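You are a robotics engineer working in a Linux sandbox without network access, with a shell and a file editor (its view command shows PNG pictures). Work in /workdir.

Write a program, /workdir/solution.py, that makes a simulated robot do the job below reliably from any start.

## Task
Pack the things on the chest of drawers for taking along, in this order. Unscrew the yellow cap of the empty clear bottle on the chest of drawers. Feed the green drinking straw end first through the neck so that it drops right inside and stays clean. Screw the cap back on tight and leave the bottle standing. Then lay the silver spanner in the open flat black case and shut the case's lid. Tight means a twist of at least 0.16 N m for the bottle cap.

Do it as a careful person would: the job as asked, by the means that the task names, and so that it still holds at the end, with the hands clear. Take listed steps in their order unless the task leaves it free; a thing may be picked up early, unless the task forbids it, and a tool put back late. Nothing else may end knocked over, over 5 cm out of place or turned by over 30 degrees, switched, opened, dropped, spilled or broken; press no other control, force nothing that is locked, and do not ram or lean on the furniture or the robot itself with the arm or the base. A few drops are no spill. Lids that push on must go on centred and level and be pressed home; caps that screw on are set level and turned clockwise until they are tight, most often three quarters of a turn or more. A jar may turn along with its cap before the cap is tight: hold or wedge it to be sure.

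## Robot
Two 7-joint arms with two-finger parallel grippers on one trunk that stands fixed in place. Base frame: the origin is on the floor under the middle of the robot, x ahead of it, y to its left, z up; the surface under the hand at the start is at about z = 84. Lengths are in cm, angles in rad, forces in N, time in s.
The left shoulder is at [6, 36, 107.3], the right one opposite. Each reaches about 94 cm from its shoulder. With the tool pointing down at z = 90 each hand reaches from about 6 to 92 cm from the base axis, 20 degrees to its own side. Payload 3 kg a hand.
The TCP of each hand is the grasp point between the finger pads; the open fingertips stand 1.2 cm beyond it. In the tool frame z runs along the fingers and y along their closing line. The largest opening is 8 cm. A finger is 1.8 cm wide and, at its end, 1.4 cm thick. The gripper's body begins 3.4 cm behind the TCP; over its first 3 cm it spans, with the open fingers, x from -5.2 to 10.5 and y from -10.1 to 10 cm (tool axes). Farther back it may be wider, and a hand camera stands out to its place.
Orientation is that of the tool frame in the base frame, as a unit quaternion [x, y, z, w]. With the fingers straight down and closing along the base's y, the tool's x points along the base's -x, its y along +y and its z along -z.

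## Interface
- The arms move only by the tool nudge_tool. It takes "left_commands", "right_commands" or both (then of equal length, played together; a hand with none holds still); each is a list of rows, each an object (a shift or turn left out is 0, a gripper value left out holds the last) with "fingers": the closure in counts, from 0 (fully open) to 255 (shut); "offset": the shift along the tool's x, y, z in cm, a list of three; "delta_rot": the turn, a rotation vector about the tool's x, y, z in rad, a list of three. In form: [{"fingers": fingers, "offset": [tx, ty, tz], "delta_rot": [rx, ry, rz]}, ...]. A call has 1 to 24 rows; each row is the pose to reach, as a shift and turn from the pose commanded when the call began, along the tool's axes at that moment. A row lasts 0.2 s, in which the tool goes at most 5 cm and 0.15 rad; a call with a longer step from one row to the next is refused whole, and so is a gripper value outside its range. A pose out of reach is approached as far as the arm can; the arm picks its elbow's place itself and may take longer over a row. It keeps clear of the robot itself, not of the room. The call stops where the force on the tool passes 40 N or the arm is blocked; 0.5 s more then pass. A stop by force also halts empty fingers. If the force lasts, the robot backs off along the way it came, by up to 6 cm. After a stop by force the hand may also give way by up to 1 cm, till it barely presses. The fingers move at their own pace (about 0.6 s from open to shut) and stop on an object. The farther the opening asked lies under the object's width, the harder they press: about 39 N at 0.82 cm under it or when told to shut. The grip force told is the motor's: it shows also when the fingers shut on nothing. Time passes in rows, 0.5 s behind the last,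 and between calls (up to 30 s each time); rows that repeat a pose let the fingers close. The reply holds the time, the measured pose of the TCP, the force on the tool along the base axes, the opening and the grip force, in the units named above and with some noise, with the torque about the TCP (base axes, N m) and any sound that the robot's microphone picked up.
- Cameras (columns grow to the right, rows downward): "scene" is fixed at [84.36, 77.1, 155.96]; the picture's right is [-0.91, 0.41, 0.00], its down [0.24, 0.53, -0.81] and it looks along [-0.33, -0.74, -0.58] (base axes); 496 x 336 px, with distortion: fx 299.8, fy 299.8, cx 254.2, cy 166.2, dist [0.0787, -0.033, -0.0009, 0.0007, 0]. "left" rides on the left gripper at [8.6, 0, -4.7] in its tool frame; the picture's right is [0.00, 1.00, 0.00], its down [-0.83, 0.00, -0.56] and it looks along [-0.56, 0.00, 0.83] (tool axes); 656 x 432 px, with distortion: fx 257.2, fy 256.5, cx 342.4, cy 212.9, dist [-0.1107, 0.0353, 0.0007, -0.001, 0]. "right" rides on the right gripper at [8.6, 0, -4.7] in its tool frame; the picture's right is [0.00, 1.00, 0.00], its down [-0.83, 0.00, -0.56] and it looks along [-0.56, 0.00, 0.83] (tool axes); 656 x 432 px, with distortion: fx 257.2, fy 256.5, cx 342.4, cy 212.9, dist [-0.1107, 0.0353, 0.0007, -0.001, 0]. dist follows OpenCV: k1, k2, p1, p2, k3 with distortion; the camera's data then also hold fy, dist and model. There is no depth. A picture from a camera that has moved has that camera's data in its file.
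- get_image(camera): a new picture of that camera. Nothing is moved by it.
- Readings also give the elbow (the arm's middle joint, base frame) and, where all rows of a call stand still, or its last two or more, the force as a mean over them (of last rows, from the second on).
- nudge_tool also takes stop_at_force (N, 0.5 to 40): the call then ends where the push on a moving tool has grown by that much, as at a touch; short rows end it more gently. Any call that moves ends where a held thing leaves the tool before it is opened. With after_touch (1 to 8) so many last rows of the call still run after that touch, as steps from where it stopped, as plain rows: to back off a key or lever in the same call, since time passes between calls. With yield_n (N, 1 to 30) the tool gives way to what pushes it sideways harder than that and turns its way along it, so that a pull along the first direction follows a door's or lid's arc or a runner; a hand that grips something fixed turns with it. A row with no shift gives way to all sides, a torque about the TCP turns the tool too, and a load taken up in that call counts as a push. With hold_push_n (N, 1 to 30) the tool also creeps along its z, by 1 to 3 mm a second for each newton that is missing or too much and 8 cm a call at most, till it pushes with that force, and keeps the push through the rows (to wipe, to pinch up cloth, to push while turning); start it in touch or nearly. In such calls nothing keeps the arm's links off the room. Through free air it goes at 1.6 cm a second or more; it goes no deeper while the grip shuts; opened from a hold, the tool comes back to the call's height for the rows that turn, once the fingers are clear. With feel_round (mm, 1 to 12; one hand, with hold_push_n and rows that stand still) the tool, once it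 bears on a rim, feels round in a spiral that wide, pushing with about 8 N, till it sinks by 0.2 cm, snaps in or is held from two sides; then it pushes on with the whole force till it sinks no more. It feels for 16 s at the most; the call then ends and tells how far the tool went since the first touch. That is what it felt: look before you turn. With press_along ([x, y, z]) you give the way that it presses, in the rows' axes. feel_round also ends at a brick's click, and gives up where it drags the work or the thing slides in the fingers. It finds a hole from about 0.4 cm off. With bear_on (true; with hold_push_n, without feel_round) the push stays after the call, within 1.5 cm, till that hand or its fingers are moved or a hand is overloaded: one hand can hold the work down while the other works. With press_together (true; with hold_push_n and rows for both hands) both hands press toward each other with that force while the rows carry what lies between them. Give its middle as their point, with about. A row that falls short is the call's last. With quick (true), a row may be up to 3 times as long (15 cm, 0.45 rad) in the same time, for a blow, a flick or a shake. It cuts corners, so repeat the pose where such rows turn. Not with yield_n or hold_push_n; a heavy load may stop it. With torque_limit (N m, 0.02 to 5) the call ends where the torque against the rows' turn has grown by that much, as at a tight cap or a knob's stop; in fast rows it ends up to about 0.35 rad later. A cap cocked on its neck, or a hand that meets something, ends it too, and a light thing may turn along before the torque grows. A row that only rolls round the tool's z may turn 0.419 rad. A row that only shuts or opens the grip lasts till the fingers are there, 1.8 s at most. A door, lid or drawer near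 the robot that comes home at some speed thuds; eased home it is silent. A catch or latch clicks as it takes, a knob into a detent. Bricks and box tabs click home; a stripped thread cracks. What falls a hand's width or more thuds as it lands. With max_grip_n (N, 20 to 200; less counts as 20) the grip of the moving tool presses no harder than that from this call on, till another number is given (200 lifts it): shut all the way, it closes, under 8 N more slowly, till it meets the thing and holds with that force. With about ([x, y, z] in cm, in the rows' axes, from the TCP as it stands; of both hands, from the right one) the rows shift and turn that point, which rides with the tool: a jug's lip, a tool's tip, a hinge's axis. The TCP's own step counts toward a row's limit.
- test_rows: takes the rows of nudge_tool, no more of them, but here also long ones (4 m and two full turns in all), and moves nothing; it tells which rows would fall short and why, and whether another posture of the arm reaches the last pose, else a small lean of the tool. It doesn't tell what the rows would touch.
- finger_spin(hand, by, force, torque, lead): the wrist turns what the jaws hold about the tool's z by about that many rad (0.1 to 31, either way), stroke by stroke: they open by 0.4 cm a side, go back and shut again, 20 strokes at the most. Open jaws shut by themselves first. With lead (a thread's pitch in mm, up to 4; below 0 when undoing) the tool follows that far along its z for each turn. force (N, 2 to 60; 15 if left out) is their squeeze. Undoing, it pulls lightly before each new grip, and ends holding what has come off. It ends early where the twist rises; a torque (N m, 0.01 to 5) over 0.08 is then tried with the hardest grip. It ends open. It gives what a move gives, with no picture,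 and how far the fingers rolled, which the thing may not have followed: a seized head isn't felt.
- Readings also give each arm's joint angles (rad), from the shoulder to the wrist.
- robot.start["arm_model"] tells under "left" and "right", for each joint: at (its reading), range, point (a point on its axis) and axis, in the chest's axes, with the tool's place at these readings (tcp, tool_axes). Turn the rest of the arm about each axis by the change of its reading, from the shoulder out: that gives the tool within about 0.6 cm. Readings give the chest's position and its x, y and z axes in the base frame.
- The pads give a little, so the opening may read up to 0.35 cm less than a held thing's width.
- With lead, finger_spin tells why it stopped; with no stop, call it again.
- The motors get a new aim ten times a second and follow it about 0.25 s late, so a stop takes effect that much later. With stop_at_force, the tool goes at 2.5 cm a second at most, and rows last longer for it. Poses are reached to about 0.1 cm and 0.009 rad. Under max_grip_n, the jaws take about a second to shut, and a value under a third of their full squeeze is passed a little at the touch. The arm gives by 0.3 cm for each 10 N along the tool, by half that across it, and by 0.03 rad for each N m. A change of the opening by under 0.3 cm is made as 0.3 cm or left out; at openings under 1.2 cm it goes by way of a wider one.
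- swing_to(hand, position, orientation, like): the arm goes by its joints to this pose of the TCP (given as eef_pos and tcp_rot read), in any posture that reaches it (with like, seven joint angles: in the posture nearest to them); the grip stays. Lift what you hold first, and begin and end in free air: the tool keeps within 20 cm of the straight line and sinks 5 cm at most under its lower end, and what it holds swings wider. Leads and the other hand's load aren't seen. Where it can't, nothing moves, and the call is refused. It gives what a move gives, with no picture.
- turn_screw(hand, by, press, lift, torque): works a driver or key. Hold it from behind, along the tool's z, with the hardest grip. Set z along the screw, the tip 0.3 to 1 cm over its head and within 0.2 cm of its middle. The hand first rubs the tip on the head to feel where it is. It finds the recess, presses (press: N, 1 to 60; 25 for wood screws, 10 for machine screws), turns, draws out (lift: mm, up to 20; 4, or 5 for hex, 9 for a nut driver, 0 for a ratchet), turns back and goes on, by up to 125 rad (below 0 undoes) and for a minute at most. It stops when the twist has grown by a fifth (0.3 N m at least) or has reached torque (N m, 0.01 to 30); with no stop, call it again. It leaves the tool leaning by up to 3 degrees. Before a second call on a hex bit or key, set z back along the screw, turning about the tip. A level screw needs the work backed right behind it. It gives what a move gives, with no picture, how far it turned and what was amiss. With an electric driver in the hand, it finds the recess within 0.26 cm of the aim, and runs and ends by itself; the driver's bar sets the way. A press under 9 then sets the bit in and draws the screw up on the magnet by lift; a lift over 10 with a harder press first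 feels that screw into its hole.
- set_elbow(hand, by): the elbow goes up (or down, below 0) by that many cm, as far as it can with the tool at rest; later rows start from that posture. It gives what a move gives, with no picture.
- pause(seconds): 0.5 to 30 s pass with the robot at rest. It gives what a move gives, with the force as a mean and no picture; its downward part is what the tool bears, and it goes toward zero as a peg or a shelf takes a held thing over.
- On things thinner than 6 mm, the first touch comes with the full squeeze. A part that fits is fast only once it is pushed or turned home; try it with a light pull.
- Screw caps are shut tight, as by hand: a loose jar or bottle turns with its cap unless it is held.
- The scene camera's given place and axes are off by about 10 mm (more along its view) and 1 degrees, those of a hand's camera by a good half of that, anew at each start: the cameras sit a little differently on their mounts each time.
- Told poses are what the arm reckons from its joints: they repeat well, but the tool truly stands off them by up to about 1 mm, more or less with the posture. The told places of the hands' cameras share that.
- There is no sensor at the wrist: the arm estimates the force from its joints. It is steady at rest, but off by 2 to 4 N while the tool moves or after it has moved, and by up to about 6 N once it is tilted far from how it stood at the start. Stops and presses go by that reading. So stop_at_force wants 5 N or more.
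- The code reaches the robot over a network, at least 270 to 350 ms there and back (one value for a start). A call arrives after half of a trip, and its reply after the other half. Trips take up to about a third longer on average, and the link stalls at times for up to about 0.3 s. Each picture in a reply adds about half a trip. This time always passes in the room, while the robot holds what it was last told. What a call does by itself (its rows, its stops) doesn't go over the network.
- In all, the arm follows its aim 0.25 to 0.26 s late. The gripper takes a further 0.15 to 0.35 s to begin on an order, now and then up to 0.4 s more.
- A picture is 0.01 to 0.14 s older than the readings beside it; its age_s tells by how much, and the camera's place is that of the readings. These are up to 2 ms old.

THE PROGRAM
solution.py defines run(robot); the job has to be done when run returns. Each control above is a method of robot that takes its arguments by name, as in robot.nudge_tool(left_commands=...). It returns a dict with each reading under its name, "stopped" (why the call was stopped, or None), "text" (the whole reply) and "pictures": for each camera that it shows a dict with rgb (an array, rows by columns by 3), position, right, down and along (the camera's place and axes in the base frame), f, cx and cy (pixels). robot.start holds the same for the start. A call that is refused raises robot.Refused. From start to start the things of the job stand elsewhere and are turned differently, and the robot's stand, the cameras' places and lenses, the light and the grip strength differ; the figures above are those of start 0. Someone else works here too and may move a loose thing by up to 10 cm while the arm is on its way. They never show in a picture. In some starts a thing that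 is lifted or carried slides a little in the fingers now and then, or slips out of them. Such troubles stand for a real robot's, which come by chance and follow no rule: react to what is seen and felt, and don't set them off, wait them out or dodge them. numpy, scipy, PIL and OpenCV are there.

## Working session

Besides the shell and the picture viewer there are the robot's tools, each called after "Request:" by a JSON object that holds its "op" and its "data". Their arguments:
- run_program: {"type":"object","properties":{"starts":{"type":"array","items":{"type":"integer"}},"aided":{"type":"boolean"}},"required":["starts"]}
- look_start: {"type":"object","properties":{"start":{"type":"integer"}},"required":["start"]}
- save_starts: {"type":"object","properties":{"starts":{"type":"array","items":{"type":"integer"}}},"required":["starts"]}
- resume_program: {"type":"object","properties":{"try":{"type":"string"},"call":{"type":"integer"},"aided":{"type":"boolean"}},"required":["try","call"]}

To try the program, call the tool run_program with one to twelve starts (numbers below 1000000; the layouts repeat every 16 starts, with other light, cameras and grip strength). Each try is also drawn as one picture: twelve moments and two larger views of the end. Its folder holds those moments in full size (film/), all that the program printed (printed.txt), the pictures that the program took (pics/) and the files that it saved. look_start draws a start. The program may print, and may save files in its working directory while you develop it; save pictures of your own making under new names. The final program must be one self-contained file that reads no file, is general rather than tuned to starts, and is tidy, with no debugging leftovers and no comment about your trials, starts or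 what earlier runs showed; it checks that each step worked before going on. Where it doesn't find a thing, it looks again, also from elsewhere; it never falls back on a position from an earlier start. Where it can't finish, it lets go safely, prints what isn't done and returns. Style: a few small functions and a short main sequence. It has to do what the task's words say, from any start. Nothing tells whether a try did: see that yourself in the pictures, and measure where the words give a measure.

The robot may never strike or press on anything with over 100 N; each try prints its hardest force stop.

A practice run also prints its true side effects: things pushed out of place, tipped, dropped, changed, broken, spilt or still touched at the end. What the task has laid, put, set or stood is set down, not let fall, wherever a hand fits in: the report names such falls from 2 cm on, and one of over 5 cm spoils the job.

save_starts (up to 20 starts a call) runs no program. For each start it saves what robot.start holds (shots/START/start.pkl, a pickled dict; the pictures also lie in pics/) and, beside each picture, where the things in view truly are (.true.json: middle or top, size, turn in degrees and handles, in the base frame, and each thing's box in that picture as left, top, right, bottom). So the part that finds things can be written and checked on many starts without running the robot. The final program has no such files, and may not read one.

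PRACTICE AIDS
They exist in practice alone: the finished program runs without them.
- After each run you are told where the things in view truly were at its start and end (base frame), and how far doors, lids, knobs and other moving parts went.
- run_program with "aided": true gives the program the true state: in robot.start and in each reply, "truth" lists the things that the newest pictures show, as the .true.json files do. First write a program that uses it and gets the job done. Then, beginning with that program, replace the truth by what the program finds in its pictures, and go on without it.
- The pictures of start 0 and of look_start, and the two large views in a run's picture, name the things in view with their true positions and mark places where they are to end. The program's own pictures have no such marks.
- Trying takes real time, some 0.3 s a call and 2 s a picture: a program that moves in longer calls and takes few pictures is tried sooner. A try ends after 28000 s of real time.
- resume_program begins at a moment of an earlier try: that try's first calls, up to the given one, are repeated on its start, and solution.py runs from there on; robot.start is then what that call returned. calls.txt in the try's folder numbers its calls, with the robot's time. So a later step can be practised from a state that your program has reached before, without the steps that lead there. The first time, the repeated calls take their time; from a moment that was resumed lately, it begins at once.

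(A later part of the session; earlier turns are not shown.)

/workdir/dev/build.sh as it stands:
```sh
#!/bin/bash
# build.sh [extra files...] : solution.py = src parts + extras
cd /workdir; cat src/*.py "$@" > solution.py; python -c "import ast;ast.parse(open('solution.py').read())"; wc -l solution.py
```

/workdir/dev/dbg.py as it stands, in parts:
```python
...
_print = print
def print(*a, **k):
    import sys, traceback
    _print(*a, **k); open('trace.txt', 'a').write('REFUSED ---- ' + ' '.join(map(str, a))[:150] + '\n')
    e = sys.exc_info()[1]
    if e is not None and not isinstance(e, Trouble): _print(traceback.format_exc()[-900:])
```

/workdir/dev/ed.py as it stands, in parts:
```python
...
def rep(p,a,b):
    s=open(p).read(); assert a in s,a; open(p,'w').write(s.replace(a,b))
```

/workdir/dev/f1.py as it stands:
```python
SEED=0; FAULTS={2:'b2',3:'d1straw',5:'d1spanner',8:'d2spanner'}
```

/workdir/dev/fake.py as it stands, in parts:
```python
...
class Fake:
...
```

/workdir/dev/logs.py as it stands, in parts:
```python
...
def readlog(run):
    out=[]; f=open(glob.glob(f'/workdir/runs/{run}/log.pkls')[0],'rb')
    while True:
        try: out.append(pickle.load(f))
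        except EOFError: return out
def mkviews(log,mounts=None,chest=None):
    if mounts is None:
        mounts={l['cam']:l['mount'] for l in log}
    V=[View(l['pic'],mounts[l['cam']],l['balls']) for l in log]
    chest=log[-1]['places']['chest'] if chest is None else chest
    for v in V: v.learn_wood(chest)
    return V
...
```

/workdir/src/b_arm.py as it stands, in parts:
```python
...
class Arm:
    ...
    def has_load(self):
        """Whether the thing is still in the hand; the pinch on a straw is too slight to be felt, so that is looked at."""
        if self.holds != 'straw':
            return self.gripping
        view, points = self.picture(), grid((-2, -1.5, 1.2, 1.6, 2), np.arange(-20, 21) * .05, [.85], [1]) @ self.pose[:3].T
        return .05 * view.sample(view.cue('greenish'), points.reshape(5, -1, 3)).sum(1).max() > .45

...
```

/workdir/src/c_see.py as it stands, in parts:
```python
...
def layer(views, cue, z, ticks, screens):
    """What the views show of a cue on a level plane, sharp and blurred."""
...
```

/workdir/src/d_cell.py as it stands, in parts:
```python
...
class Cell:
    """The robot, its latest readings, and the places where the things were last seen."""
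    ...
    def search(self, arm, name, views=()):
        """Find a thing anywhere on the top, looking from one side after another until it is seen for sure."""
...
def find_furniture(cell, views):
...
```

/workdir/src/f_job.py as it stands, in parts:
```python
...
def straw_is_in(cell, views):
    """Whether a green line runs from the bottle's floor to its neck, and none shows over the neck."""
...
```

Request:
{"op": "run_program", "data": {"starts": [61,62,63,64,66,67,68,69,70,72,74,75], "aided": true}}

```text
start 61: the program ran to its end; ended at 13 s after 24 calls; force stops 0; side effects: none; picture: runs/036_start61/film.png
truly, at the start (base frame, cm): empty bottle middle [82.0, -7.1, 95.2], turned -55.0 degrees; drinking straw middle [81.1, 17.5, 84.3], turned 135.0 degrees; spare bottle top [82.0, -7.1, 84.4], turned -55.0 degrees; spanner middle [65.3, -3.9, 84.3], turned -74.0 degrees; tool case top [63.3, -25.5, 84.4], turned 155.0 degrees; tool case lid middle [59.0, -34.9, 92.8], turned to 115.0 degrees (shut 0.0, open 115.0)
truly, at the end (base frame, cm): empty bottle middle [82.0, -7.1, 95.2], turned -55.0 degrees; drinking straw middle [81.1, 17.5, 84.3], turned 135.0 degrees; spare bottle top [82.0, -7.1, 84.4], turned -55.0 degrees; spanner middle [65.3, -3.9, 84.3], turned -74.0 degrees; tool case top [63.3, -25.5, 84.4], turned 155.0 degrees; tool case lid middle [59.0, -34.9, 92.8], turned to 115.0 degrees (shut 0.0, open 115.0)
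truly, parts that move: tool case lid turns from 0 (shut) to 115 (open) degrees: 115 at the start, 115 to 115 on the way, 115 at the end
required positional argument: 'screens'

survey: layer() missing 1 required positional argument: 'screens'
Traceback (most recent call last):
  File "solution.py", line 1545, in attempt
    step(cell)
    ~~~~^^^^^^
  File "solution.py", line 869, in survey
    find_furniture(cell, list(first.values()))
    ~~~~~~~~~~~~~~^^^^^^^^^^^^^^^^^^^^^^^^^^^^
  File "solution.py", line 857, in find_furniture
    chest, score = refine(flat_score(CHEST_MODEL, .5, views, places), places, (1.5, 1.5, .035))
                          ~~~~~~~~~~^^^^^^^^^^^^^^^^^^^^^^^^^^^^^^^^
  File "solution.py", line 609, in flat_score
    layers = {key: layer(views, *key, ticks) for key in {part[:2] for part in model}}
                   ~~~~~^^^^^^^^^^^^^^^^^^^^
TypeError: layer() missing 1 required positional argument: 'screens'

survey: layer() missing 1 required positional argument: 'screens'
Traceback (most recent call last):
  File "solution.py", line 1545, in attempt
    step(cell)
    ~~~~^^^^^^
  File "solution.py", line 869, in survey
    find_furniture(cell, list(first.values()))
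    ~~~~~~~~~~~~~~^^^^^^^^^^^^^^^^^^^^^^^^^^^^
  File "solution.py", line 857, in find_furniture
    chest, score = refine(flat_score(CHEST_MODEL, .5, views, places), places, (1.5, 1.5, .035))
                          ~~~~~~~~~~^^^^^^^^^^^^^^^^^^^^^^^^^^^^^^^^
  File "solution.py", line 609, in flat_score
    layers = {key: layer(views, *key, ticks) for key in {part[:2] for part in model}}
                   ~~~~~^^^^^^^^^^^^^^^^^^^^
TypeError: layer() missing 1 required positional argument: 'screens'

survey: layer() missing 1 required positional argument: 'screens'
Traceback (most recent call last):
  File "solution.py", line 1545, in attempt
    step(cell)
    ~~~~^^^^^^
  File "solution.py", line 869, in survey
    find_furniture(cell, list(first.values()))
    ~~~~~~~~~~~~~~^^^^^^^^^^^^^^^^^^^^^^^^^^^^
  File "solution.py", line 857, in find_furniture
    chest, score = refine(flat_score(CHEST_MODEL, .5, views, places), places, (1.5, 1.5, .035))
                          ~~~~~~~~~~^^^^^^^^^^^^^^^^^^^^^^^^^^^^^^^^
  File "solution.py", line 609, in flat_score
    layers = {key: layer(views, *key, ticks) for key in {part[:2] for part in model}}
                   ~~~~~^^^^^^^^^^^^^^^^^^^^
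TypeError: layer() missing 1 required positional argument: 'screens'

Not done: survey, unscrew_cap, feed_straw, screw_cap_on, put_bottle_back, lay_spanner, lower_lid, latch_lid, put_case_back, put_bottle_back

start 62: the program ran to its end; ended at 12 s after 24 calls; force stops 0; side effects: none; picture: runs/036_start62/film.png
truly, at the start (base frame, cm): empty bottle middle [81.1, 12.0, 95.2], turned -22.0 degrees; drinking straw middle [77.6, 28.1, 84.3], turned 135.0 degrees; spare bottle top [81.1, 12.0, 84.4], turned -22.0 degrees; spanner middle [59.9, 16.3, 84.3], turned -88.0 degrees; tool case top [68.9, -4.0, 84.4], turned 166.0 degrees; tool case lid middle [66.4, -14.0, 92.8], turned to 115.0 degrees (shut 0.0, open 115.0); bottle cap middle [81.1, 12.0, 106.0], turned -22.0 degrees
truly, at the end (base frame, cm): empty bottle middle [81.1, 12.0, 95.2], turned -22.0 degrees; drinking straw middle [77.6, 28.1, 84.3], turned 135.0 degrees; spare bottle top [81.1, 12.0, 84.4], turned -22.0 degrees; spanner middle [59.9, 16.3, 84.3], turned -88.0 degrees; tool case top [68.9, -4.0, 84.4], turned 166.0 degrees; tool case lid middle [66.4, -14.0, 92.8], turned to 115.0 degrees (shut 0.0, open 115.0); bottle cap middle [81.1, 12.0, 106.0], turned -22.0 degrees
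truly, parts that move: tool case lid turns from 0 (shut) to 115 (open) degrees: 115 at the start, 115 to 115 on the way, 115 at the end
required positional argument: 'screens'

survey: layer() missing 1 required positional argument: 'screens'
Traceback (most recent call last):
  File "solution.py", line 1545, in attempt
    step(cell)
    ~~~~^^^^^^
  File "solution.py", line 869, in survey
    find_furniture(cell, list(first.values()))
    ~~~~~~~~~~~~~~^^^^^^^^^^^^^^^^^^^^^^^^^^^^
  File "solution.py", line 857, in find_furniture
    chest, score = refine(flat_score(CHEST_MODEL, .5, views, places), places, (1.5, 1.5, .035))
                          ~~~~~~~~~~^^^^^^^^^^^^^^^^^^^^^^^^^^^^^^^^
  File "solution.py", line 609, in flat_score
    layers = {key: layer(views, *key, ticks) for key in {part[:2] for part in model}}
                   ~~~~~^^^^^^^^^^^^^^^^^^^^
TypeError: layer() missing 1 required positional argument: 'screens'

survey: layer() missing 1 required positional argument: 'screens'
Traceback (most recent call last):
  File "solution.py", line 1545, in attempt
    step(cell)
    ~~~~^^^^^^
  File "solution.py", line 869, in survey
    find_furniture(cell, list(first.values()))
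    ~~~~~~~~~~~~~~^^^^^^^^^^^^^^^^^^^^^^^^^^^^
  File "solution.py", line 857, in find_furniture
    chest, score = refine(flat_score(CHEST_MODEL, .5, views, places), places, (1.5, 1.5, .035))
                          ~~~~~~~~~~^^^^^^^^^^^^^^^^^^^^^^^^^^^^^^^^
  File "solution.py", line 609, in flat_score
    layers = {key: layer(views, *key, ticks) for key in {part[:2] for part in model}}
                   ~~~~~^^^^^^^^^^^^^^^^^^^^
TypeError: layer() missing 1 required positional argument: 'screens'

survey: layer() missing 1 required positional argument: 'screens'
Traceback (most recent call last):
  File "solution.py", line 1545, in attempt
    step(cell)
    ~~~~^^^^^^
  File "solution.py", line 869, in survey
    find_furniture(cell, list(first.values()))
    ~~~~~~~~~~~~~~^^^^^^^^^^^^^^^^^^^^^^^^^^^^
  File "solution.py", line 857, in find_furniture
    chest, score = refine(flat_score(CHEST_MODEL, .5, views, places), places, (1.5, 1.5, .035))
                          ~~~~~~~~~~^^^^^^^^^^^^^^^^^^^^^^^^^^^^^^^^
  File "solution.py", line 609, in flat_score
    layers = {key: layer(views, *key, ticks) for key in {part[:2] for part in model}}
                   ~~~~~^^^^^^^^^^^^^^^^^^^^
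TypeError: layer() missing 1 required positional argument: 'screens'

Not done: survey, unscrew_cap, feed_straw, screw_cap_on, put_bottle_back, lay_spanner, lower_lid, latch_lid, put_case_back, put_bottle_back

start 63: the program ran to its end; ended at 14 s after 24 calls; force stops 0; side effects: none; picture: runs/036_start63/film.png
truly, at the start (base frame, cm): empty bottle middle [70.4, 9.8, 95.2], turned 35.0 degrees; drinking straw middle [74.0, 24.5, 84.3], turned 135.0 degrees; spare bottle top [70.4, 9.8, 84.4], turned 35.0 degrees; spanner middle [43.6, 4.7, 84.3], turned -104.0 degrees; tool case top [57.1, -15.1, 84.4], turned 122.0 degrees; tool case lid middle [48.4, -20.6, 92.8], turned to 115.0 degrees (shut 0.0, open 115.0); bottle cap middle [70.4, 9.8, 106.0], turned 35.0 degrees
truly, at the end (base frame, cm): empty bottle middle [70.4, 9.8, 95.2], turned 35.0 degrees; drinking straw middle [74.0, 24.5, 84.3], turned 135.0 degrees; spare bottle top [70.4, 9.8, 84.4], turned 35.0 degrees; spanner middle [43.6, 4.7, 84.3], turned -104.0 degrees; tool case top [57.1, -15.1, 84.4], turned 122.0 degrees; tool case lid middle [48.4, -20.6, 92.8], turned to 115.0 degrees (shut 0.0, open 115.0); bottle cap middle [70.4, 9.8, 106.0], turned 35.0 degrees
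truly, parts that move: tool case lid turns from 0 (shut) to 115 (open) degrees: 115 at the start, 115 to 115 on the way, 115 at the end
required positional argument: 'screens'

survey: layer() missing 1 required positional argument: 'screens'
Traceback (most recent call last):
  File "solution.py", line 1545, in attempt
    step(cell)
    ~~~~^^^^^^
  File "solution.py", line 869, in survey
    find_furniture(cell, list(first.values()))
    ~~~~~~~~~~~~~~^^^^^^^^^^^^^^^^^^^^^^^^^^^^
  File "solution.py", line 857, in find_furniture
    chest, score = refine(flat_score(CHEST_MODEL, .5, views, places), places, (1.5, 1.5, .035))
                          ~~~~~~~~~~^^^^^^^^^^^^^^^^^^^^^^^^^^^^^^^^
  File "solution.py", line 609, in flat_score
    layers = {key: layer(views, *key, ticks) for key in {part[:2] for part in model}}
                   ~~~~~^^^^^^^^^^^^^^^^^^^^
TypeError: layer() missing 1 required positional argument: 'screens'

survey: layer() missing 1 required positional argument: 'screens'
Traceback (most recent call last):
  File "solution.py", line 1545, in attempt
    step(cell)
    ~~~~^^^^^^
  File "solution.py", line 869, in survey
    find_furniture(cell, list(first.values()))
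    ~~~~~~~~~~~~~~^^^^^^^^^^^^^^^^^^^^^^^^^^^^
  File "solution.py", line 857, in find_furniture
    chest, score = refine(flat_score(CHEST_MODEL, .5, views, places), places, (1.5, 1.5, .035))
                          ~~~~~~~~~~^^^^^^^^^^^^^^^^^^^^^^^^^^^^^^^^
  File "solution.py", line 609, in flat_score
    layers = {key: layer(views, *key, ticks) for key in {part[:2] for part in model}}
                   ~~~~~^^^^^^^^^^^^^^^^^^^^
TypeError: layer() missing 1 required positional argument: 'screens'

survey: layer() missing 1 required positional argument: 'screens'
Traceback (most recent call last):
  File "solution.py", line 1545, in attempt
    step(cell)
    ~~~~^^^^^^
  File "solution.py", line 869, in survey
    find_furniture(cell, list(first.values()))
    ~~~~~~~~~~~~~~^^^^^^^^^^^^^^^^^^^^^^^^^^^^
  File "solution.py", line 857, in find_furniture
    chest, score = refine(flat_score(CHEST_MODEL, .5, views, places), places, (1.5, 1.5, .035))
                          ~~~~~~~~~~^^^^^^^^^^^^^^^^^^^^^^^^^^^^^^^^
  File "solution.py", line 609, in flat_score
    layers = {key: layer(views, *key, ticks) for key in {part[:2] for part in model}}
                   ~~~~~^^^^^^^^^^^^^^^^^^^^
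TypeError: layer() missing 1 required positional argument: 'screens'

Not done: survey, unscrew_cap, feed_straw, screw_cap_on, put_bottle_back, lay_spanner, lower_lid, latch_lid, put_case_back, put_bottle_back

start 64: the program ran to its end; ended at 12 s after 24 calls; force stops 0; side effects: none; picture: runs/036_start64/film.png
truly, at the start (base frame, cm): empty bottle middle [65.0, 5.4, 95.2], turned 145.0 degrees; drinking straw middle [74.0, 24.5, 84.3], turned 135.0 degrees; spare bottle top [65.0, 5.4, 84.4], turned 145.0 degrees; spanner middle [58.5, 18.2, 84.3], turned 62.0 degrees; tool case top [56.5, -10.4, 84.4], turned -119.0 degrees; tool case lid middle [65.6, -15.4, 92.8], turned to 115.0 degrees (shut 0.0, open 115.0); bottle cap middle [65.0, 5.4, 106.0], turned 145.0 degrees; tool case middle [56.5, -10.4, 85.7], turned -119.0 degrees
truly, at the end (base frame, cm): empty bottle middle [65.0, 5.4, 95.2], turned 145.0 degrees; drinking straw middle [74.0, 24.5, 84.3], turned 135.0 degrees; spare bottle top [65.0, 5.4, 84.4], turned 145.0 degrees; spanner middle [58.5, 18.2, 84.3], turned 62.0 degrees; tool case top [56.5, -10.4, 84.4], turned -119.0 degrees; tool case lid middle [65.6, -15.4, 92.8], turned to 115.0 degrees (shut 0.0, open 115.0); bottle cap middle [65.0, 5.4, 106.0], turned 145.0 degrees; tool case middle [56.5, -10.4, 85.7], turned -119.0 degrees
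truly, parts that move: tool case lid turns from 0 (shut) to 115 (open) degrees: 115 at the start, 115 to 115 on the way, 115 at the end
required positional argument: 'screens'

survey: layer() missing 1 required positional argument: 'screens'
Traceback (most recent call last):
  File "solution.py", line 1545, in attempt
    step(cell)
    ~~~~^^^^^^
  File "solution.py", line 869, in survey
    find_furniture(cell, list(first.values()))
    ~~~~~~~~~~~~~~^^^^^^^^^^^^^^^^^^^^^^^^^^^^
  File "solution.py", line 857, in find_furniture
    chest, score = refine(flat_score(CHEST_MODEL, .5, views, places), places, (1.5, 1.5, .035))
                          ~~~~~~~~~~^^^^^^^^^^^^^^^^^^^^^^^^^^^^^^^^
  File "solution.py", line 609, in flat_score
    layers = {key: layer(views, *key, ticks) for key in {part[:2] for part in model}}
                   ~~~~~^^^^^^^^^^^^^^^^^^^^
TypeError: layer() missing 1 required positional argument: 'screens'

survey: layer() missing 1 required positional argument: 'screens'
Traceback (most recent call last):
  File "solution.py", line 1545, in attempt
    step(cell)
    ~~~~^^^^^^
  File "solution.py", line 869, in survey
    find_furniture(cell, list(first.values()))
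    ~~~~~~~~~~~~~~^^^^^^^^^^^^^^^^^^^^^^^^^^^^
  File "solution.py", line 857, in find_furniture
    chest, score = refine(flat_score(CHEST_MODEL, .5, views, places), places, (1.5, 1.5, .035))
                          ~~~~~~~~~~^^^^^^^^^^^^^^^^^^^^^^^^^^^^^^^^
  File "solution.py", line 609, in flat_score
    layers = {key: layer(views, *key, ticks) for key in {part[:2] for part in model}}
                   ~~~~~^^^^^^^^^^^^^^^^^^^^
TypeError: layer() missing 1 required positional argument: 'screens'

survey: layer() missing 1 required positional argument: 'screens'
Traceback (most recent call last):
  File "solution.py", line 1545, in attempt
    step(cell)
    ~~~~^^^^^^
  File "solution.py", line 869, in survey
    find_furniture(cell, list(first.values()))
    ~~~~~~~~~~~~~~^^^^^^^^^^^^^^^^^^^^^^^^^^^^
  File "solution.py", line 857, in find_furniture
    chest, score = refine(flat_score(CHEST_MODEL, .5, views, places), places, (1.5, 1.5, .035))
                          ~~~~~~~~~~^^^^^^^^^^^^^^^^^^^^^^^^^^^^^^^^
  File "solution.py", line 609, in flat_score
    layers = {key: layer(views, *key, ticks) for key in {part[:2] for part in model}}
                   ~~~~~^^^^^^^^^^^^^^^^^^^^
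TypeError: layer() missing 1 required positional argument: 'screens'

Not done: survey, unscrew_cap, feed_straw, screw_cap_on, put_bottle_back, lay_spanner, lower_lid, latch_lid, put_case_back, put_bottle_back

start 66: the program ran to its end; ended at 11 s after 24 calls; force stops 0; side effects: none; picture: runs/036_start66/film.png
truly, at the start (base frame, cm): empty bottle middle [74.8, -8.8, 95.2], turned 48.0 degrees; drinking straw middle [81.1, 17.5, 84.3], turned 135.0 degrees; spare bottle top [74.8, -8.8, 84.4], turned 48.0 degrees; spanner middle [56.7, -1.0, 84.3], turned 127.0 degrees; tool case top [62.8, -23.9, 84.4], turned 147.0 degrees; tool case lid middle [57.2, -32.6, 92.8], turned to 115.0 degrees (shut 0.0, open 115.0); bottle cap middle [74.8, -8.8, 106.0], turned 48.0 degrees
truly, at the end (base frame, cm): empty bottle middle [74.8, -8.8, 95.2], turned 48.0 degrees; drinking straw middle [81.1, 17.5, 84.3], turned 135.0 degrees; spare bottle top [74.8, -8.8, 84.4], turned 48.0 degrees; spanner middle [56.7, -1.0, 84.3], turned 127.0 degrees; tool case top [62.8, -23.9, 84.4], turned 147.0 degrees; tool case lid middle [57.2, -32.6, 92.8], turned to 115.0 degrees (shut 0.0, open 115.0); bottle cap middle [74.8, -8.8, 106.0], turned 48.0 degrees
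truly, parts that move: tool case lid turns from 0 (shut) to 115 (open) degrees: 115 at the start, 115 to 115 on the way, 115 at the end
required positional argument: 'screens'

survey: layer() missing 1 required positional argument: 'screens'
Traceback (most recent call last):
  File "solution.py", line 1545, in attempt
    step(cell)
    ~~~~^^^^^^
  File "solution.py", line 869, in survey
    find_furniture(cell, list(first.values()))
    ~~~~~~~~~~~~~~^^^^^^^^^^^^^^^^^^^^^^^^^^^^
  File "solution.py", line 857, in find_furniture
    chest, score = refine(flat_score(CHEST_MODEL, .5, views, places), places, (1.5, 1.5, .035))
                          ~~~~~~~~~~^^^^^^^^^^^^^^^^^^^^^^^^^^^^^^^^
  File "solution.py", line 609, in flat_score
    layers = {key: layer(views, *key, ticks) for key in {part[:2] for part in model}}
                   ~~~~~^^^^^^^^^^^^^^^^^^^^
TypeError: layer() missing 1 required positional argument: 'screens'

survey: layer() missing 1 required positional argument: 'screens'
Traceback (most recent call last):
  File "solution.py", line 1545, in attempt
    step(cell)
    ~~~~^^^^^^
  File "solution.py", line 869, in survey
    find_furniture(cell, list(first.values()))
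    ~~~~~~~~~~~~~~^^^^^^^^^^^^^^^^^^^^^^^^^^^^
  File "solution.py", line 857, in find_furniture
    chest, score = refine(flat_score(CHEST_MODEL, .5, views, places), places, (1.5, 1.5, .035))
                          ~~~~~~~~~~^^^^^^^^^^^^^^^^^^^^^^^^^^^^^^^^
  File "solution.py", line 609, in flat_score
    layers = {key: layer(views, *key, ticks) for key in {part[:2] for part in model}}
                   ~~~~~^^^^^^^^^^^^^^^^^^^^
TypeError: layer() missing 1 required positional argument: 'screens'

survey: layer() missing 1 required positional argument: 'screens'
Traceback (most recent call last):
  File "solution.py", line 1545, in attempt
    step(cell)
    ~~~~^^^^^^
  File "solution.py", line 869, in survey
    find_furniture(cell, list(first.values()))
    ~~~~~~~~~~~~~~^^^^^^^^^^^^^^^^^^^^^^^^^^^^
  File "solution.py", line 857, in find_furniture
    chest, score = refine(flat_score(CHEST_MODEL, .5, views, places), places, (1.5, 1.5, .035))
                          ~~~~~~~~~~^^^^^^^^^^^^^^^^^^^^^^^^^^^^^^^^
  File "solution.py", line 609, in flat_score
    layers = {key: layer(views, *key, ticks) for key in {part[:2] for part in model}}
                   ~~~~~^^^^^^^^^^^^^^^^^^^^
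TypeError: layer() missing 1 required positional argument: 'screens'

Not done: survey, unscrew_cap, feed_straw, screw_cap_on, put_bottle_back, lay_spanner, lower_lid, latch_lid, put_case_back, put_bottle_back

start 67: the program ran to its end; ended at 11 s after 24 calls; force stops 0; side effects: none; picture: runs/036_start67/film.png
truly, at the start (base frame, cm): empty bottle middle [58.3, 11.4, 95.2], turned -76.0 degrees; drinking straw middle [77.6, 21.0, 84.3], turned 135.0 degrees; spare bottle top [58.3, 11.4, 84.4], turned -76.0 degrees; spanner middle [44.3, -4.1, 84.3], turned -121.0 degrees; tool case top [67.8, -9.7, 84.4], turned 36.0 degrees; tool case lid middle [61.8, -1.3, 92.8], turned to 115.0 degrees (shut 0.0, open 115.0); bottle cap middle [58.3, 11.4, 106.0], turned -76.0 degrees
truly, at the end (base frame, cm): empty bottle middle [58.3, 11.4, 95.2], turned -76.0 degrees; drinking straw middle [77.6, 21.0, 84.3], turned 135.0 degrees; spare bottle top [58.3, 11.4, 84.4], turned -76.0 degrees; spanner middle [44.3, -4.1, 84.3], turned -121.0 degrees; tool case top [67.8, -9.7, 84.4], turned 36.0 degrees; tool case lid middle [61.8, -1.3, 92.8], turned to 115.0 degrees (shut 0.0, open 115.0); bottle cap middle [58.3, 11.4, 106.0], turned -76.0 degrees
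truly, parts that move: tool case lid turns from 0 (shut) to 115 (open) degrees: 115 at the start, 115 to 115 on the way, 115 at the end
required positional argument: 'screens'

survey: layer() missing 1 required positional argument: 'screens'
Traceback (most recent call last):
  File "solution.py", line 1545, in attempt
    step(cell)
    ~~~~^^^^^^
  File "solution.py", line 869, in survey
    find_furniture(cell, list(first.values()))
    ~~~~~~~~~~~~~~^^^^^^^^^^^^^^^^^^^^^^^^^^^^
  File "solution.py", line 857, in find_furniture
    chest, score = refine(flat_score(CHEST_MODEL, .5, views, places), places, (1.5, 1.5, .035))
                          ~~~~~~~~~~^^^^^^^^^^^^^^^^^^^^^^^^^^^^^^^^
  File "solution.py", line 609, in flat_score
    layers = {key: layer(views, *key, ticks) for key in {part[:2] for part in model}}
                   ~~~~~^^^^^^^^^^^^^^^^^^^^
TypeError: layer() missing 1 required positional argument: 'screens'

survey: layer() missing 1 required positional argument: 'screens'
Traceback (most recent call last):
  File "solution.py", line 1545, in attempt
    step(cell)
    ~~~~^^^^^^
  File "solution.py", line 869, in survey
    find_furniture(cell, list(first.values()))
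    ~~~~~~~~~~~~~~^^^^^^^^^^^^^^^^^^^^^^^^^^^^
  File "solution.py", line 857, in find_furniture
    chest, score = refine(flat_score(CHEST_MODEL, .5, views, places), places, (1.5, 1.5, .035))
                          ~~~~~~~~~~^^^^^^^^^^^^^^^^^^^^^^^^^^^^^^^^
  File "solution.py", line 609, in flat_score
    layers = {key: layer(views, *key, ticks) for key in {part[:2] for part in model}}
                   ~~~~~^^^^^^^^^^^^^^^^^^^^
TypeError: layer() missing 1 required positional argument: 'screens'

survey: layer() missing 1 required positional argument: 'screens'
Traceback (most recent call last):
  File "solution.py", line 1545, in attempt
    step(cell)
    ~~~~^^^^^^
  File "solution.py", line 869, in survey
    find_furniture(cell, list(first.values()))
    ~~~~~~~~~~~~~~^^^^^^^^^^^^^^^^^^^^^^^^^^^^
  File "solution.py", line 857, in find_furniture
    chest, score = refine(flat_score(CHEST_MODEL, .5, views, places), places, (1.5, 1.5, .035))
                          ~~~~~~~~~~^^^^^^^^^^^^^^^^^^^^^^^^^^^^^^^^
  File "solution.py", line 609, in flat_score
    layers = {key: layer(views, *key, ticks) for key in {part[:2] for part in model}}
                   ~~~~~^^^^^^^^^^^^^^^^^^^^
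TypeError: layer() missing 1 required positional argument: 'screens'

Not done: survey, unscrew_cap, feed_straw, screw_cap_on, put_bottle_back, lay_spanner, lower_lid, latch_lid, put_case_back, put_bottle_back

start 68: the program ran to its end; ended at 12 s after 24 calls; force stops 0; side effects: none; picture: runs/036_start68/film.png
truly, at the start (base frame, cm): empty bottle middle [69.3, 3.0, 95.2], turned 24.0 degrees; drinking straw middle [77.6, 21.0, 84.3], turned 135.0 degrees; spare bottle top [69.3, 3.0, 84.4], turned 24.0 degrees; spanner middle [55.2, -2.3, 84.3], turned 41.0 degrees; tool case top [65.5, -15.2, 84.4], turned -55.0 degrees; tool case lid middle [74.0, -9.2, 92.8], turned to 115.0 degrees (shut 0.0, open 115.0); bottle cap middle [69.3, 3.0, 106.0], turned 24.0 degrees
truly, at the end (base frame, cm): empty bottle middle [69.3, 3.0, 95.2], turned 24.0 degrees; drinking straw middle [77.6, 21.0, 84.3], turned 135.0 degrees; spare bottle top [69.3, 3.0, 84.4], turned 24.0 degrees; spanner middle [55.2, -2.3, 84.3], turned 41.0 degrees; tool case top [65.5, -15.2, 84.4], turned -55.0 degrees; tool case lid middle [74.0, -9.2, 92.8], turned to 115.0 degrees (shut 0.0, open 115.0); bottle cap middle [69.3, 3.0, 106.0], turned 24.0 degrees
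truly, parts that move: tool case lid turns from 0 (shut) to 115 (open) degrees: 115 at the start, 115 to 115 on the way, 115 at the end
required positional argument: 'screens'

survey: layer() missing 1 required positional argument: 'screens'
Traceback (most recent call last):
  File "solution.py", line 1545, in attempt
    step(cell)
    ~~~~^^^^^^
  File "solution.py", line 869, in survey
    find_furniture(cell, list(first.values()))
    ~~~~~~~~~~~~~~^^^^^^^^^^^^^^^^^^^^^^^^^^^^
  File "solution.py", line 857, in find_furniture
    chest, score = refine(flat_score(CHEST_MODEL, .5, views, places), places, (1.5, 1.5, .035))
                          ~~~~~~~~~~^^^^^^^^^^^^^^^^^^^^^^^^^^^^^^^^
  File "solution.py", line 609, in flat_score
    layers = {key: layer(views, *key, ticks) for key in {part[:2] for part in model}}
                   ~~~~~^^^^^^^^^^^^^^^^^^^^
TypeError: layer() missing 1 required positional argument: 'screens'

survey: layer() missing 1 required positional argument: 'screens'
Traceback (most recent call last):
  File "solution.py", line 1545, in attempt
    step(cell)
    ~~~~^^^^^^
  File "solution.py", line 869, in survey
    find_furniture(cell, list(first.values()))
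    ~~~~~~~~~~~~~~^^^^^^^^^^^^^^^^^^^^^^^^^^^^
  File "solution.py", line 857, in find_furniture
    chest, score = refine(flat_score(CHEST_MODEL, .5, views, places), places, (1.5, 1.5, .035))
                          ~~~~~~~~~~^^^^^^^^^^^^^^^^^^^^^^^^^^^^^^^^
  File "solution.py", line 609, in flat_score
    layers = {key: layer(views, *key, ticks) for key in {part[:2] for part in model}}
                   ~~~~~^^^^^^^^^^^^^^^^^^^^
TypeError: layer() missing 1 required positional argument: 'screens'

survey: layer() missing 1 required positional argument: 'screens'
Traceback (most recent call last):
  File "solution.py", line 1545, in attempt
    step(cell)
    ~~~~^^^^^^
  File "solution.py", line 869, in survey
    find_furniture(cell, list(first.values()))
    ~~~~~~~~~~~~~~^^^^^^^^^^^^^^^^^^^^^^^^^^^^
  File "solution.py", line 857, in find_furniture
    chest, score = refine(flat_score(CHEST_MODEL, .5, views, places), places, (1.5, 1.5, .035))
                          ~~~~~~~~~~^^^^^^^^^^^^^^^^^^^^^^^^^^^^^^^^
  File "solution.py", line 609, in flat_score
    layers = {key: layer(views, *key, ticks) for key in {part[:2] for part in model}}
                   ~~~~~^^^^^^^^^^^^^^^^^^^^
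TypeError: layer() missing 1 required positional argument: 'screens'

Not done: survey, unscrew_cap, feed_straw, screw_cap_on, put_bottle_back, lay_spanner, lower_lid, latch_lid, put_case_back, put_bottle_back

start 69: the program ran to its end; ended at 12 s after 24 calls; force stops 0; side effects: none; picture: runs/036_start69/film.png
truly, at the start (base frame, cm): empty bottle middle [70.6, 0.2, 95.2], turned 111.0 degrees; drinking straw middle [74.0, 24.5, 84.3], turned 135.0 degrees; spare bottle top [70.6, 0.2, 84.4], turned 111.0 degrees; spanner middle [54.9, 4.3, 84.3], turned 67.0 degrees; tool case top [60.0, -18.6, 84.4], turned 16.0 degrees; tool case lid middle [57.1, -8.7, 92.8], turned to 115.0 degrees (shut 0.0, open 115.0); bottle cap middle [70.6, 0.2, 106.0], turned 111.0 degrees
truly, at the end (base frame, cm): empty bottle middle [70.6, 0.2, 95.2], turned 111.0 degrees; drinking straw middle [74.0, 24.5, 84.3], turned 135.0 degrees; spare bottle top [70.6, 0.2, 84.4], turned 111.0 degrees; spanner middle [54.9, 4.3, 84.3], turned 67.0 degrees; tool case top [60.0, -18.6, 84.4], turned 16.0 degrees; tool case lid middle [57.1, -8.7, 92.8], turned to 115.0 degrees (shut 0.0, open 115.0); bottle cap middle [70.6, 0.2, 106.0], turned 111.0 degrees
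truly, parts that move: tool case lid turns from 0 (shut) to 115 (open) degrees: 115 at the start, 115 to 115 on the way, 115 at the end
required positional argument: 'screens'

survey: layer() missing 1 required positional argument: 'screens'
Traceback (most recent call last):
  File "solution.py", line 1545, in attempt
    step(cell)
    ~~~~^^^^^^
  File "solution.py", line 869, in survey
    find_furniture(cell, list(first.values()))
    ~~~~~~~~~~~~~~^^^^^^^^^^^^^^^^^^^^^^^^^^^^
  File "solution.py", line 857, in find_furniture
    chest, score = refine(flat_score(CHEST_MODEL, .5, views, places), places, (1.5, 1.5, .035))
                          ~~~~~~~~~~^^^^^^^^^^^^^^^^^^^^^^^^^^^^^^^^
  File "solution.py", line 609, in flat_score
    layers = {key: layer(views, *key, ticks) for key in {part[:2] for part in model}}
                   ~~~~~^^^^^^^^^^^^^^^^^^^^
TypeError: layer() missing 1 required positional argument: 'screens'

survey: layer() missing 1 required positional argument: 'screens'
Traceback (most recent call last):
  File "solution.py", line 1545, in attempt
    step(cell)
    ~~~~^^^^^^
  File "solution.py", line 869, in survey
    find_furniture(cell, list(first.values()))
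    ~~~~~~~~~~~~~~^^^^^^^^^^^^^^^^^^^^^^^^^^^^
  File "solution.py", line 857, in find_furniture
    chest, score = refine(flat_score(CHEST_MODEL, .5, views, places), places, (1.5, 1.5, .035))
                          ~~~~~~~~~~^^^^^^^^^^^^^^^^^^^^^^^^^^^^^^^^
  File "solution.py", line 609, in flat_score
    layers = {key: layer(views, *key, ticks) for key in {part[:2] for part in model}}
                   ~~~~~^^^^^^^^^^^^^^^^^^^^
TypeError: layer() missing 1 required positional argument: 'screens'

survey: layer() missing 1 required positional argument: 'screens'
Traceback (most recent call last):
  File "solution.py", line 1545, in attempt
    step(cell)
    ~~~~^^^^^^
  File "solution.py", line 869, in survey
    find_furniture(cell, list(first.values()))
    ~~~~~~~~~~~~~~^^^^^^^^^^^^^^^^^^^^^^^^^^^^
  File "solution.py", line 857, in find_furniture
    chest, score = refine(flat_score(CHEST_MODEL, .5, views, places), places, (1.5, 1.5, .035))
                          ~~~~~~~~~~^^^^^^^^^^^^^^^^^^^^^^^^^^^^^^^^
  File "solution.py", line 609, in flat_score
    layers = {key: layer(views, *key, ticks) for key in {part[:2] for part in model}}
                   ~~~~~^^^^^^^^^^^^^^^^^^^^
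TypeError: layer() missing 1 required positional argument: 'screens'

Not done: survey, unscrew_cap, feed_straw, screw_cap_on, put_bottle_back, lay_spanner, lower_lid, latch_lid, put_case_back, put_bottle_back

start 70: the program ran to its end; ended at 12 s after 24 calls; force stops 0; side effects: none; picture: runs/036_start70/film.png
truly, at the start (base frame, cm): empty bottle middle [63.6, 16.3, 95.2], turned 95.0 degrees; drinking straw middle [77.6, 21.0, 84.3], turned 135.0 degrees; spare bottle top [63.6, 16.3, 84.4], turned 95.0 degrees; spanner middle [55.2, 1.3, 84.3], turned 65.0 degrees; tool case top [64.9, -19.9, 84.4], turned 73.0 degrees; tool case lid middle [55.0, -16.9, 92.8], turned to 115.0 degrees (shut 0.0, open 115.0); bottle cap middle [63.6, 16.3, 106.0], turned 95.0 degrees
truly, at the end (base frame, cm): empty bottle middle [63.6, 16.3, 95.2], turned 95.0 degrees; drinking straw middle [77.6, 21.0, 84.3], turned 135.0 degrees; spare bottle top [63.6, 16.3, 84.4], turned 95.0 degrees; spanner middle [55.2, 1.3, 84.3], turned 65.0 degrees; tool case top [64.9, -19.9, 84.4], turned 73.0 degrees; tool case lid middle [55.0, -16.9, 92.8], turned to 115.0 degrees (shut 0.0, open 115.0); bottle cap middle [63.6, 16.3, 106.0], turned 95.0 degrees
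truly, parts that move: tool case lid turns from 0 (shut) to 115 (open) degrees: 115 at the start, 115 to 115 on the way, 115 at the end
required positional argument: 'screens'

survey: layer() missing 1 required positional argument: 'screens'
Traceback (most recent call last):
  File "solution.py", line 1545, in attempt
    step(cell)
    ~~~~^^^^^^
  File "solution.py", line 869, in survey
    find_furniture(cell, list(first.values()))
    ~~~~~~~~~~~~~~^^^^^^^^^^^^^^^^^^^^^^^^^^^^
  File "solution.py", line 857, in find_furniture
    chest, score = refine(flat_score(CHEST_MODEL, .5, views, places), places, (1.5, 1.5, .035))
                          ~~~~~~~~~~^^^^^^^^^^^^^^^^^^^^^^^^^^^^^^^^
  File "solution.py", line 609, in flat_score
    layers = {key: layer(views, *key, ticks) for key in {part[:2] for part in model}}
                   ~~~~~^^^^^^^^^^^^^^^^^^^^
TypeError: layer() missing 1 required positional argument: 'screens'

survey: layer() missing 1 required positional argument: 'screens'
Traceback (most recent call last):
  File "solution.py", line 1545, in attempt
    step(cell)
    ~~~~^^^^^^
  File "solution.py", line 869, in survey
    find_furniture(cell, list(first.values()))
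    ~~~~~~~~~~~~~~^^^^^^^^^^^^^^^^^^^^^^^^^^^^
  File "solution.py", line 857, in find_furniture
    chest, score = refine(flat_score(CHEST_MODEL, .5, views, places), places, (1.5, 1.5, .035))
                          ~~~~~~~~~~^^^^^^^^^^^^^^^^^^^^^^^^^^^^^^^^
  File "solution.py", line 609, in flat_score
    layers = {key: layer(views, *key, ticks) for key in {part[:2] for part in model}}
                   ~~~~~^^^^^^^^^^^^^^^^^^^^
TypeError: layer() missing 1 required positional argument: 'screens'

survey: layer() missing 1 required positional argument: 'screens'
Traceback (most recent call last):
  File "solution.py", line 1545, in attempt
    step(cell)
    ~~~~^^^^^^
  File "solution.py", line 869, in survey
    find_furniture(cell, list(first.values()))
    ~~~~~~~~~~~~~~^^^^^^^^^^^^^^^^^^^^^^^^^^^^
  File "solution.py", line 857, in find_furniture
    chest, score = refine(flat_score(CHEST_MODEL, .5, views, places), places, (1.5, 1.5, .035))
                          ~~~~~~~~~~^^^^^^^^^^^^^^^^^^^^^^^^^^^^^^^^
  File "solution.py", line 609, in flat_score
    layers = {key: layer(views, *key, ticks) for key in {part[:2] for part in model}}
                   ~~~~~^^^^^^^^^^^^^^^^^^^^
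TypeError: layer() missing 1 required positional argument: 'screens'

Not done: survey, unscrew_cap, feed_straw, screw_cap_on, put_bottle_back, lay_spanner, lower_lid, latch_lid, put_case_back, put_bottle_back

start 72: the program ran to its end; ended at 13 s after 24 calls; force stops 0; side effects: none; picture: runs/036_start72/film.png
truly, at the start (base frame, cm): empty bottle middle [85.2, -3.5, 95.2], turned 158.0 degrees; drinking straw middle [77.6, 21.0, 84.3], turned 135.0 degrees; spare bottle top [85.2, -3.5, 84.4], turned 158.0 degrees; spanner middle [57.1, 4.9, 84.3], turned -87.0 degrees; tool case top [65.7, -16.2, 84.4], turned -24.0 degrees; tool case lid middle [69.9, -6.8, 92.8], turned to 115.0 degrees (shut 0.0, open 115.0); desk fan vanes middle [95.3, 22.6, 110.5], turned to 0.0 degrees (shut 0.0, open 180.0); bottle cap middle [85.2, -3.5, 106.0], turned 158.0 degrees
truly, at the end (base frame, cm): empty bottle middle [85.2, -3.5, 95.2], turned 158.0 degrees; drinking straw middle [77.6, 21.0, 84.3], turned 135.0 degrees; spare bottle top [85.2, -3.5, 84.4], turned 158.0 degrees; spanner middle [57.1, 4.9, 84.3], turned -87.0 degrees; tool case top [65.7, -16.2, 84.4], turned -24.0 degrees; tool case lid middle [69.9, -6.8, 92.8], turned to 115.0 degrees (shut 0.0, open 115.0); desk fan vanes middle [95.3, 22.6, 110.5], turned to 0.0 degrees (shut 0.0, open 180.0); bottle cap middle [85.2, -3.5, 106.0], turned 158.0 degrees
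truly, parts that move: tool case lid turns from 0 (shut) to 115 (open) degrees: 115 at the start, 115 to 115 on the way, 115 at the end; desk fan vanes turns from 0 (shut) to 180 (open) degrees: 0 at the start, 0 to 0 on the way, 0 at the end
required positional argument: 'screens'

survey: layer() missing 1 required positional argument: 'screens'
Traceback (most recent call last):
  File "solution.py", line 1545, in attempt
    step(cell)
    ~~~~^^^^^^
  File "solution.py", line 869, in survey
    find_furniture(cell, list(first.values()))
    ~~~~~~~~~~~~~~^^^^^^^^^^^^^^^^^^^^^^^^^^^^
  File "solution.py", line 857, in find_furniture
    chest, score = refine(flat_score(CHEST_MODEL, .5, views, places), places, (1.5, 1.5, .035))
                          ~~~~~~~~~~^^^^^^^^^^^^^^^^^^^^^^^^^^^^^^^^
  File "solution.py", line 609, in flat_score
    layers = {key: layer(views, *key, ticks) for key in {part[:2] for part in model}}
                   ~~~~~^^^^^^^^^^^^^^^^^^^^
TypeError: layer() missing 1 required positional argument: 'screens'

survey: layer() missing 1 required positional argument: 'screens'
Traceback (most recent call last):
  File "solution.py", line 1545, in attempt
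    step(cell)
    ~~~~^^^^^^
  File "solution.py", line 869, in survey
    find_furniture(cell, list(first.values()))
    ~~~~~~~~~~~~~~^^^^^^^^^^^^^^^^^^^^^^^^^^^^
  File "solution.py", line 857, in find_furniture
    chest, score = refine(flat_score(CHEST_MODEL, .5, views, places), places, (1.5, 1.5, .035))
                          ~~~~~~~~~~^^^^^^^^^^^^^^^^^^^^^^^^^^^^^^^^
  File "solution.py", line 609, in flat_score
    layers = {key: layer(views, *key, ticks) for key in {part[:2] for part in model}}
                   ~~~~~^^^^^^^^^^^^^^^^^^^^
TypeError: layer() missing 1 required positional argument: 'screens'

survey: layer() missing 1 required positional argument: 'screens'
Traceback (most recent call last):
  File "solution.py", line 1545, in attempt
    step(cell)
    ~~~~^^^^^^
  File "solution.py", line 869, in survey
    find_furniture(cell, list(first.values()))
    ~~~~~~~~~~~~~~^^^^^^^^^^^^^^^^^^^^^^^^^^^^
  File "solution.py", line 857, in find_furniture
    chest, score = refine(flat_score(CHEST_MODEL, .5, views, places), places, (1.5, 1.5, .035))
                          ~~~~~~~~~~^^^^^^^^^^^^^^^^^^^^^^^^^^^^^^^^
  File "solution.py", line 609, in flat_score
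    layers = {key: layer(views, *key, ticks) for key in {part[:2] for part in model}}
                   ~~~~~^^^^^^^^^^^^^^^^^^^^
TypeError: layer() missing 1 required positional argument: 'screens'

Not done: survey, unscrew_cap, feed_straw, screw_cap_on, put_bottle_back, lay_spanner, lower_lid, latch_lid, put_case_back, put_bottle_back

start 74: the program ran to its end; ended at 13 s after 24 calls; force stops 0; side effects: none; picture: runs/036_start74/film.png
truly, at the start (base frame, cm): empty bottle middle [63.6, 7.8, 95.2], turned -29.0 degrees; drinking straw middle [81.1, 17.5, 84.3], turned 135.0 degrees; spare bottle top [63.6, 7.8, 84.4], turned -29.0 degrees; spanner middle [75.4, -3.1, 84.3], turned -35.0 degrees; tool case top [69.7, -19.0, 84.4], turned -85.0 degrees; tool case lid middle [80.0, -18.2, 92.8], turned to 115.0 degrees (shut 0.0, open 115.0); bottle cap middle [63.6, 7.8, 106.0], turned -29.0 degrees
truly, at the end (base frame, cm): empty bottle middle [63.6, 7.8, 95.2], turned -29.0 degrees; drinking straw middle [81.1, 17.5, 84.3], turned 135.0 degrees; spare bottle top [63.6, 7.8, 84.4], turned -29.0 degrees; spanner middle [75.4, -3.1, 84.3], turned -35.0 degrees; tool case top [69.7, -19.0, 84.4], turned -85.0 degrees; tool case lid middle [80.0, -18.2, 92.8], turned to 115.0 degrees (shut 0.0, open 115.0); bottle cap middle [63.6, 7.8, 106.0], turned -29.0 degrees
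truly, parts that move: tool case lid turns from 0 (shut) to 115 (open) degrees: 115 at the start, 115 to 115 on the way, 115 at the end
required positional argument: 'screens'

survey: layer() missing 1 required positional argument: 'screens'
Traceback (most recent call last):
  File "solution.py", line 1545, in attempt
    step(cell)
    ~~~~^^^^^^
  File "solution.py", line 869, in survey
    find_furniture(cell, list(first.values()))
    ~~~~~~~~~~~~~~^^^^^^^^^^^^^^^^^^^^^^^^^^^^
  File "solution.py", line 857, in find_furniture
    chest, score = refine(flat_score(CHEST_MODEL, .5, views, places), places, (1.5, 1.5, .035))
                          ~~~~~~~~~~^^^^^^^^^^^^^^^^^^^^^^^^^^^^^^^^
  File "solution.py", line 609, in flat_score
    layers = {key: layer(views, *key, ticks) for key in {part[:2] for part in model}}
                   ~~~~~^^^^^^^^^^^^^^^^^^^^
TypeError: layer() missing 1 required positional argument: 'screens'

survey: layer() missing 1 required positional argument: 'screens'
Traceback (most recent call last):
  File "solution.py", line 1545, in attempt
    step(cell)
    ~~~~^^^^^^
  File "solution.py", line 869, in survey
    find_furniture(cell, list(first.values()))
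    ~~~~~~~~~~~~~~^^^^^^^^^^^^^^^^^^^^^^^^^^^^
  File "solution.py", line 857, in find_furniture
    chest, score = refine(flat_score(CHEST_MODEL, .5, views, places), places, (1.5, 1.5, .035))
                          ~~~~~~~~~~^^^^^^^^^^^^^^^^^^^^^^^^^^^^^^^^
  File "solution.py", line 609, in flat_score
    layers = {key: layer(views, *key, ticks) for key in {part[:2] for part in model}}
                   ~~~~~^^^^^^^^^^^^^^^^^^^^
TypeError: layer() missing 1 required positional argument: 'screens'

survey: layer() missing 1 required positional argument: 'screens'
Traceback (most recent call last):
  File "solution.py", line 1545, in attempt
    step(cell)
    ~~~~^^^^^^
  File "solution.py", line 869, in survey
    find_furniture(cell, list(first.values()))
    ~~~~~~~~~~~~~~^^^^^^^^^^^^^^^^^^^^^^^^^^^^
  File "solution.py", line 857, in find_furniture
    chest, score = refine(flat_score(CHEST_MODEL, .5, views, places), places, (1.5, 1.5, .035))
                          ~~~~~~~~~~^^^^^^^^^^^^^^^^^^^^^^^^^^^^^^^^
  File "solution.py", line 609, in flat_score
    layers = {key: layer(views, *key, ticks) for key in {part[:2] for part in model}}
                   ~~~~~^^^^^^^^^^^^^^^^^^^^
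TypeError: layer() missing 1 required positional argument: 'screens'

Not done: survey, unscrew_cap, feed_straw, screw_cap_on, put_bottle_back, lay_spanner, lower_lid, latch_lid, put_case_back, put_bottle_back

start 75: the program ran to its end; ended at 12 s after 24 calls; force stops 0; side effects: none; picture: runs/036_start75/film.png
truly, at the start (base frame, cm): empty bottle middle [63.2, 9.5, 95.2], turned 119.0 degrees; drinking straw middle [77.6, 21.0, 84.3], turned 135.0 degrees; spare bottle top [63.2, 9.5, 84.4], turned 119.0 degrees; spanner middle [46.0, -6.4, 84.3], turned 61.0 degrees; tool case top [71.9, -13.6, 84.4], turned 91.0 degrees; tool case lid middle [61.6, -13.8, 92.8], turned to 115.0 degrees (shut 0.0, open 115.0); bottle cap middle [63.2, 9.5, 106.0], turned 119.0 degrees
truly, at the end (base frame, cm): empty bottle middle [63.2, 9.5, 95.2], turned 119.0 degrees; drinking straw middle [77.6, 21.0, 84.3], turned 135.0 degrees; spare bottle top [63.2, 9.5, 84.4], turned 119.0 degrees; spanner middle [46.0, -6.4, 84.3], turned 61.0 degrees; tool case top [71.9, -13.6, 84.4], turned 91.0 degrees; tool case lid middle [61.6, -13.8, 92.8], turned to 115.0 degrees (shut 0.0, open 115.0); bottle cap middle [63.2, 9.5, 106.0], turned 119.0 degrees
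truly, parts that move: tool case lid turns from 0 (shut) to 115 (open) degrees: 115 at the start, 115 to 115 on the way, 115 at the end
required positional argument: 'screens'

survey: layer() missing 1 required positional argument: 'screens'
Traceback (most recent call last):
  File "solution.py", line 1545, in attempt
    step(cell)
    ~~~~^^^^^^
  File "solution.py", line 869, in survey
    find_furniture(cell, list(first.values()))
    ~~~~~~~~~~~~~~^^^^^^^^^^^^^^^^^^^^^^^^^^^^
  File "solution.py", line 857, in find_furniture
    chest, score = refine(flat_score(CHEST_MODEL, .5, views, places), places, (1.5, 1.5, .035))
                          ~~~~~~~~~~^^^^^^^^^^^^^^^^^^^^^^^^^^^^^^^^
  File "solution.py", line 609, in flat_score
    layers = {key: layer(views, *key, ticks) for key in {part[:2] for part in model}}
                   ~~~~~^^^^^^^^^^^^^^^^^^^^
TypeError: layer() missing 1 required positional argument: 'screens'

survey: layer() missing 1 required positional argument: 'screens'
Traceback (most recent call last):
  File "solution.py", line 1545, in attempt
    step(cell)
    ~~~~^^^^^^
  File "solution.py", line 869, in survey
    find_furniture(cell, list(first.values()))
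    ~~~~~~~~~~~~~~^^^^^^^^^^^^^^^^^^^^^^^^^^^^
  File "solution.py", line 857, in find_furniture
    chest, score = refine(flat_score(CHEST_MODEL, .5, views, places), places, (1.5, 1.5, .035))
                          ~~~~~~~~~~^^^^^^^^^^^^^^^^^^^^^^^^^^^^^^^^
  File "solution.py", line 609, in flat_score
    layers = {key: layer(views, *key, ticks) for key in {part[:2] for part in model}}
                   ~~~~~^^^^^^^^^^^^^^^^^^^^
TypeError: layer() missing 1 required positional argument: 'screens'

survey: layer() missing 1 required positional argument: 'screens'
Traceback (most recent call last):
  File "solution.py", line 1545, in attempt
    step(cell)
    ~~~~^^^^^^
  File "solution.py", line 869, in survey
    find_furniture(cell, list(first.values()))
    ~~~~~~~~~~~~~~^^^^^^^^^^^^^^^^^^^^^^^^^^^^
  File "solution.py", line 857, in find_furniture
    chest, score = refine(flat_score(CHEST_MODEL, .5, views, places), places, (1.5, 1.5, .035))
                          ~~~~~~~~~~^^^^^^^^^^^^^^^^^^^^^^^^^^^^^^^^
  File "solution.py", line 609, in flat_score
    layers = {key: layer(views, *key, ticks) for key in {part[:2] for part in model}}
                   ~~~~~^^^^^^^^^^^^^^^^^^^^
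TypeError: layer() missing 1 required positional argument: 'screens'

Not done: survey, unscrew_cap, feed_straw, screw_cap_on, put_bottle_back, lay_spanner, lower_lid, latch_lid, put_case_back, put_bottle_back
```

```bash
cd /workdir/dev && python - <<'E'
from ed import *
rep(C,"layer(views, *key, ticks) for","layer(views, *key, ticks, screens) for")
rep('/workdir/dev/dbg.py',"_print(traceback.format_exc()[-900:])","open('errors.txt', 'a').write(traceback.format_exc())")
E
cat > smoke.py <<'E'
from logs import *
from fake import *
import time
log=readlog('035_start51'); V=mkviews(log); cell=Cell(Fake(3,Chain))
find_furniture(cell,V[:15])
for n in ('bottle','case','straw','spanner'): t=time.time(); cell.search(cell.left,n,V[:15]); print(n,cell.places[n],round(time.time()-t,1))
cell.search(cell.right,'straw',V[29:38]); print(cell.places['straw'])
cell.places['bottle']=log[40]['places']['bottle']; print(straw_is_in(cell,V[38:41]))
log=readlog('035_start52'); V=mkviews(log); cell.places=log[28]['places']; print(straw_is_in(cell,V[28:30]),straw_is_in(cell,V[20:22]))
cell.left.holds='straw'
for i in (22,23,24,26,28): cell.read.update(log[i]['read']); cell.left.picture=lambda:V[i]; print(i,log[i]['tag'],cell.left.has_load())
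E
python smoke.py 2>&1 | tail -20; ./build.sh dev/dbg.py dev/xlay.py dev/f1.py dev/inject.py
```

```text
bottle [58.62 11.53  0.  ] 2.6
case [67.9  -9.5   0.62] 6.8
straw [77.57 20.94  0.79] 1.8
spanner [44.39 -3.9   1.03] 1.6
[73.34 14.94  1.15]
False
True False
22 look_again<approach<pick_straw<feed_stra False
23 look_again<approach<pick_straw<feed_stra True
24 feed_straw<attempt True
26 feed_straw<attempt True
28 feed_straw<attempt False
1660 solution.py
```

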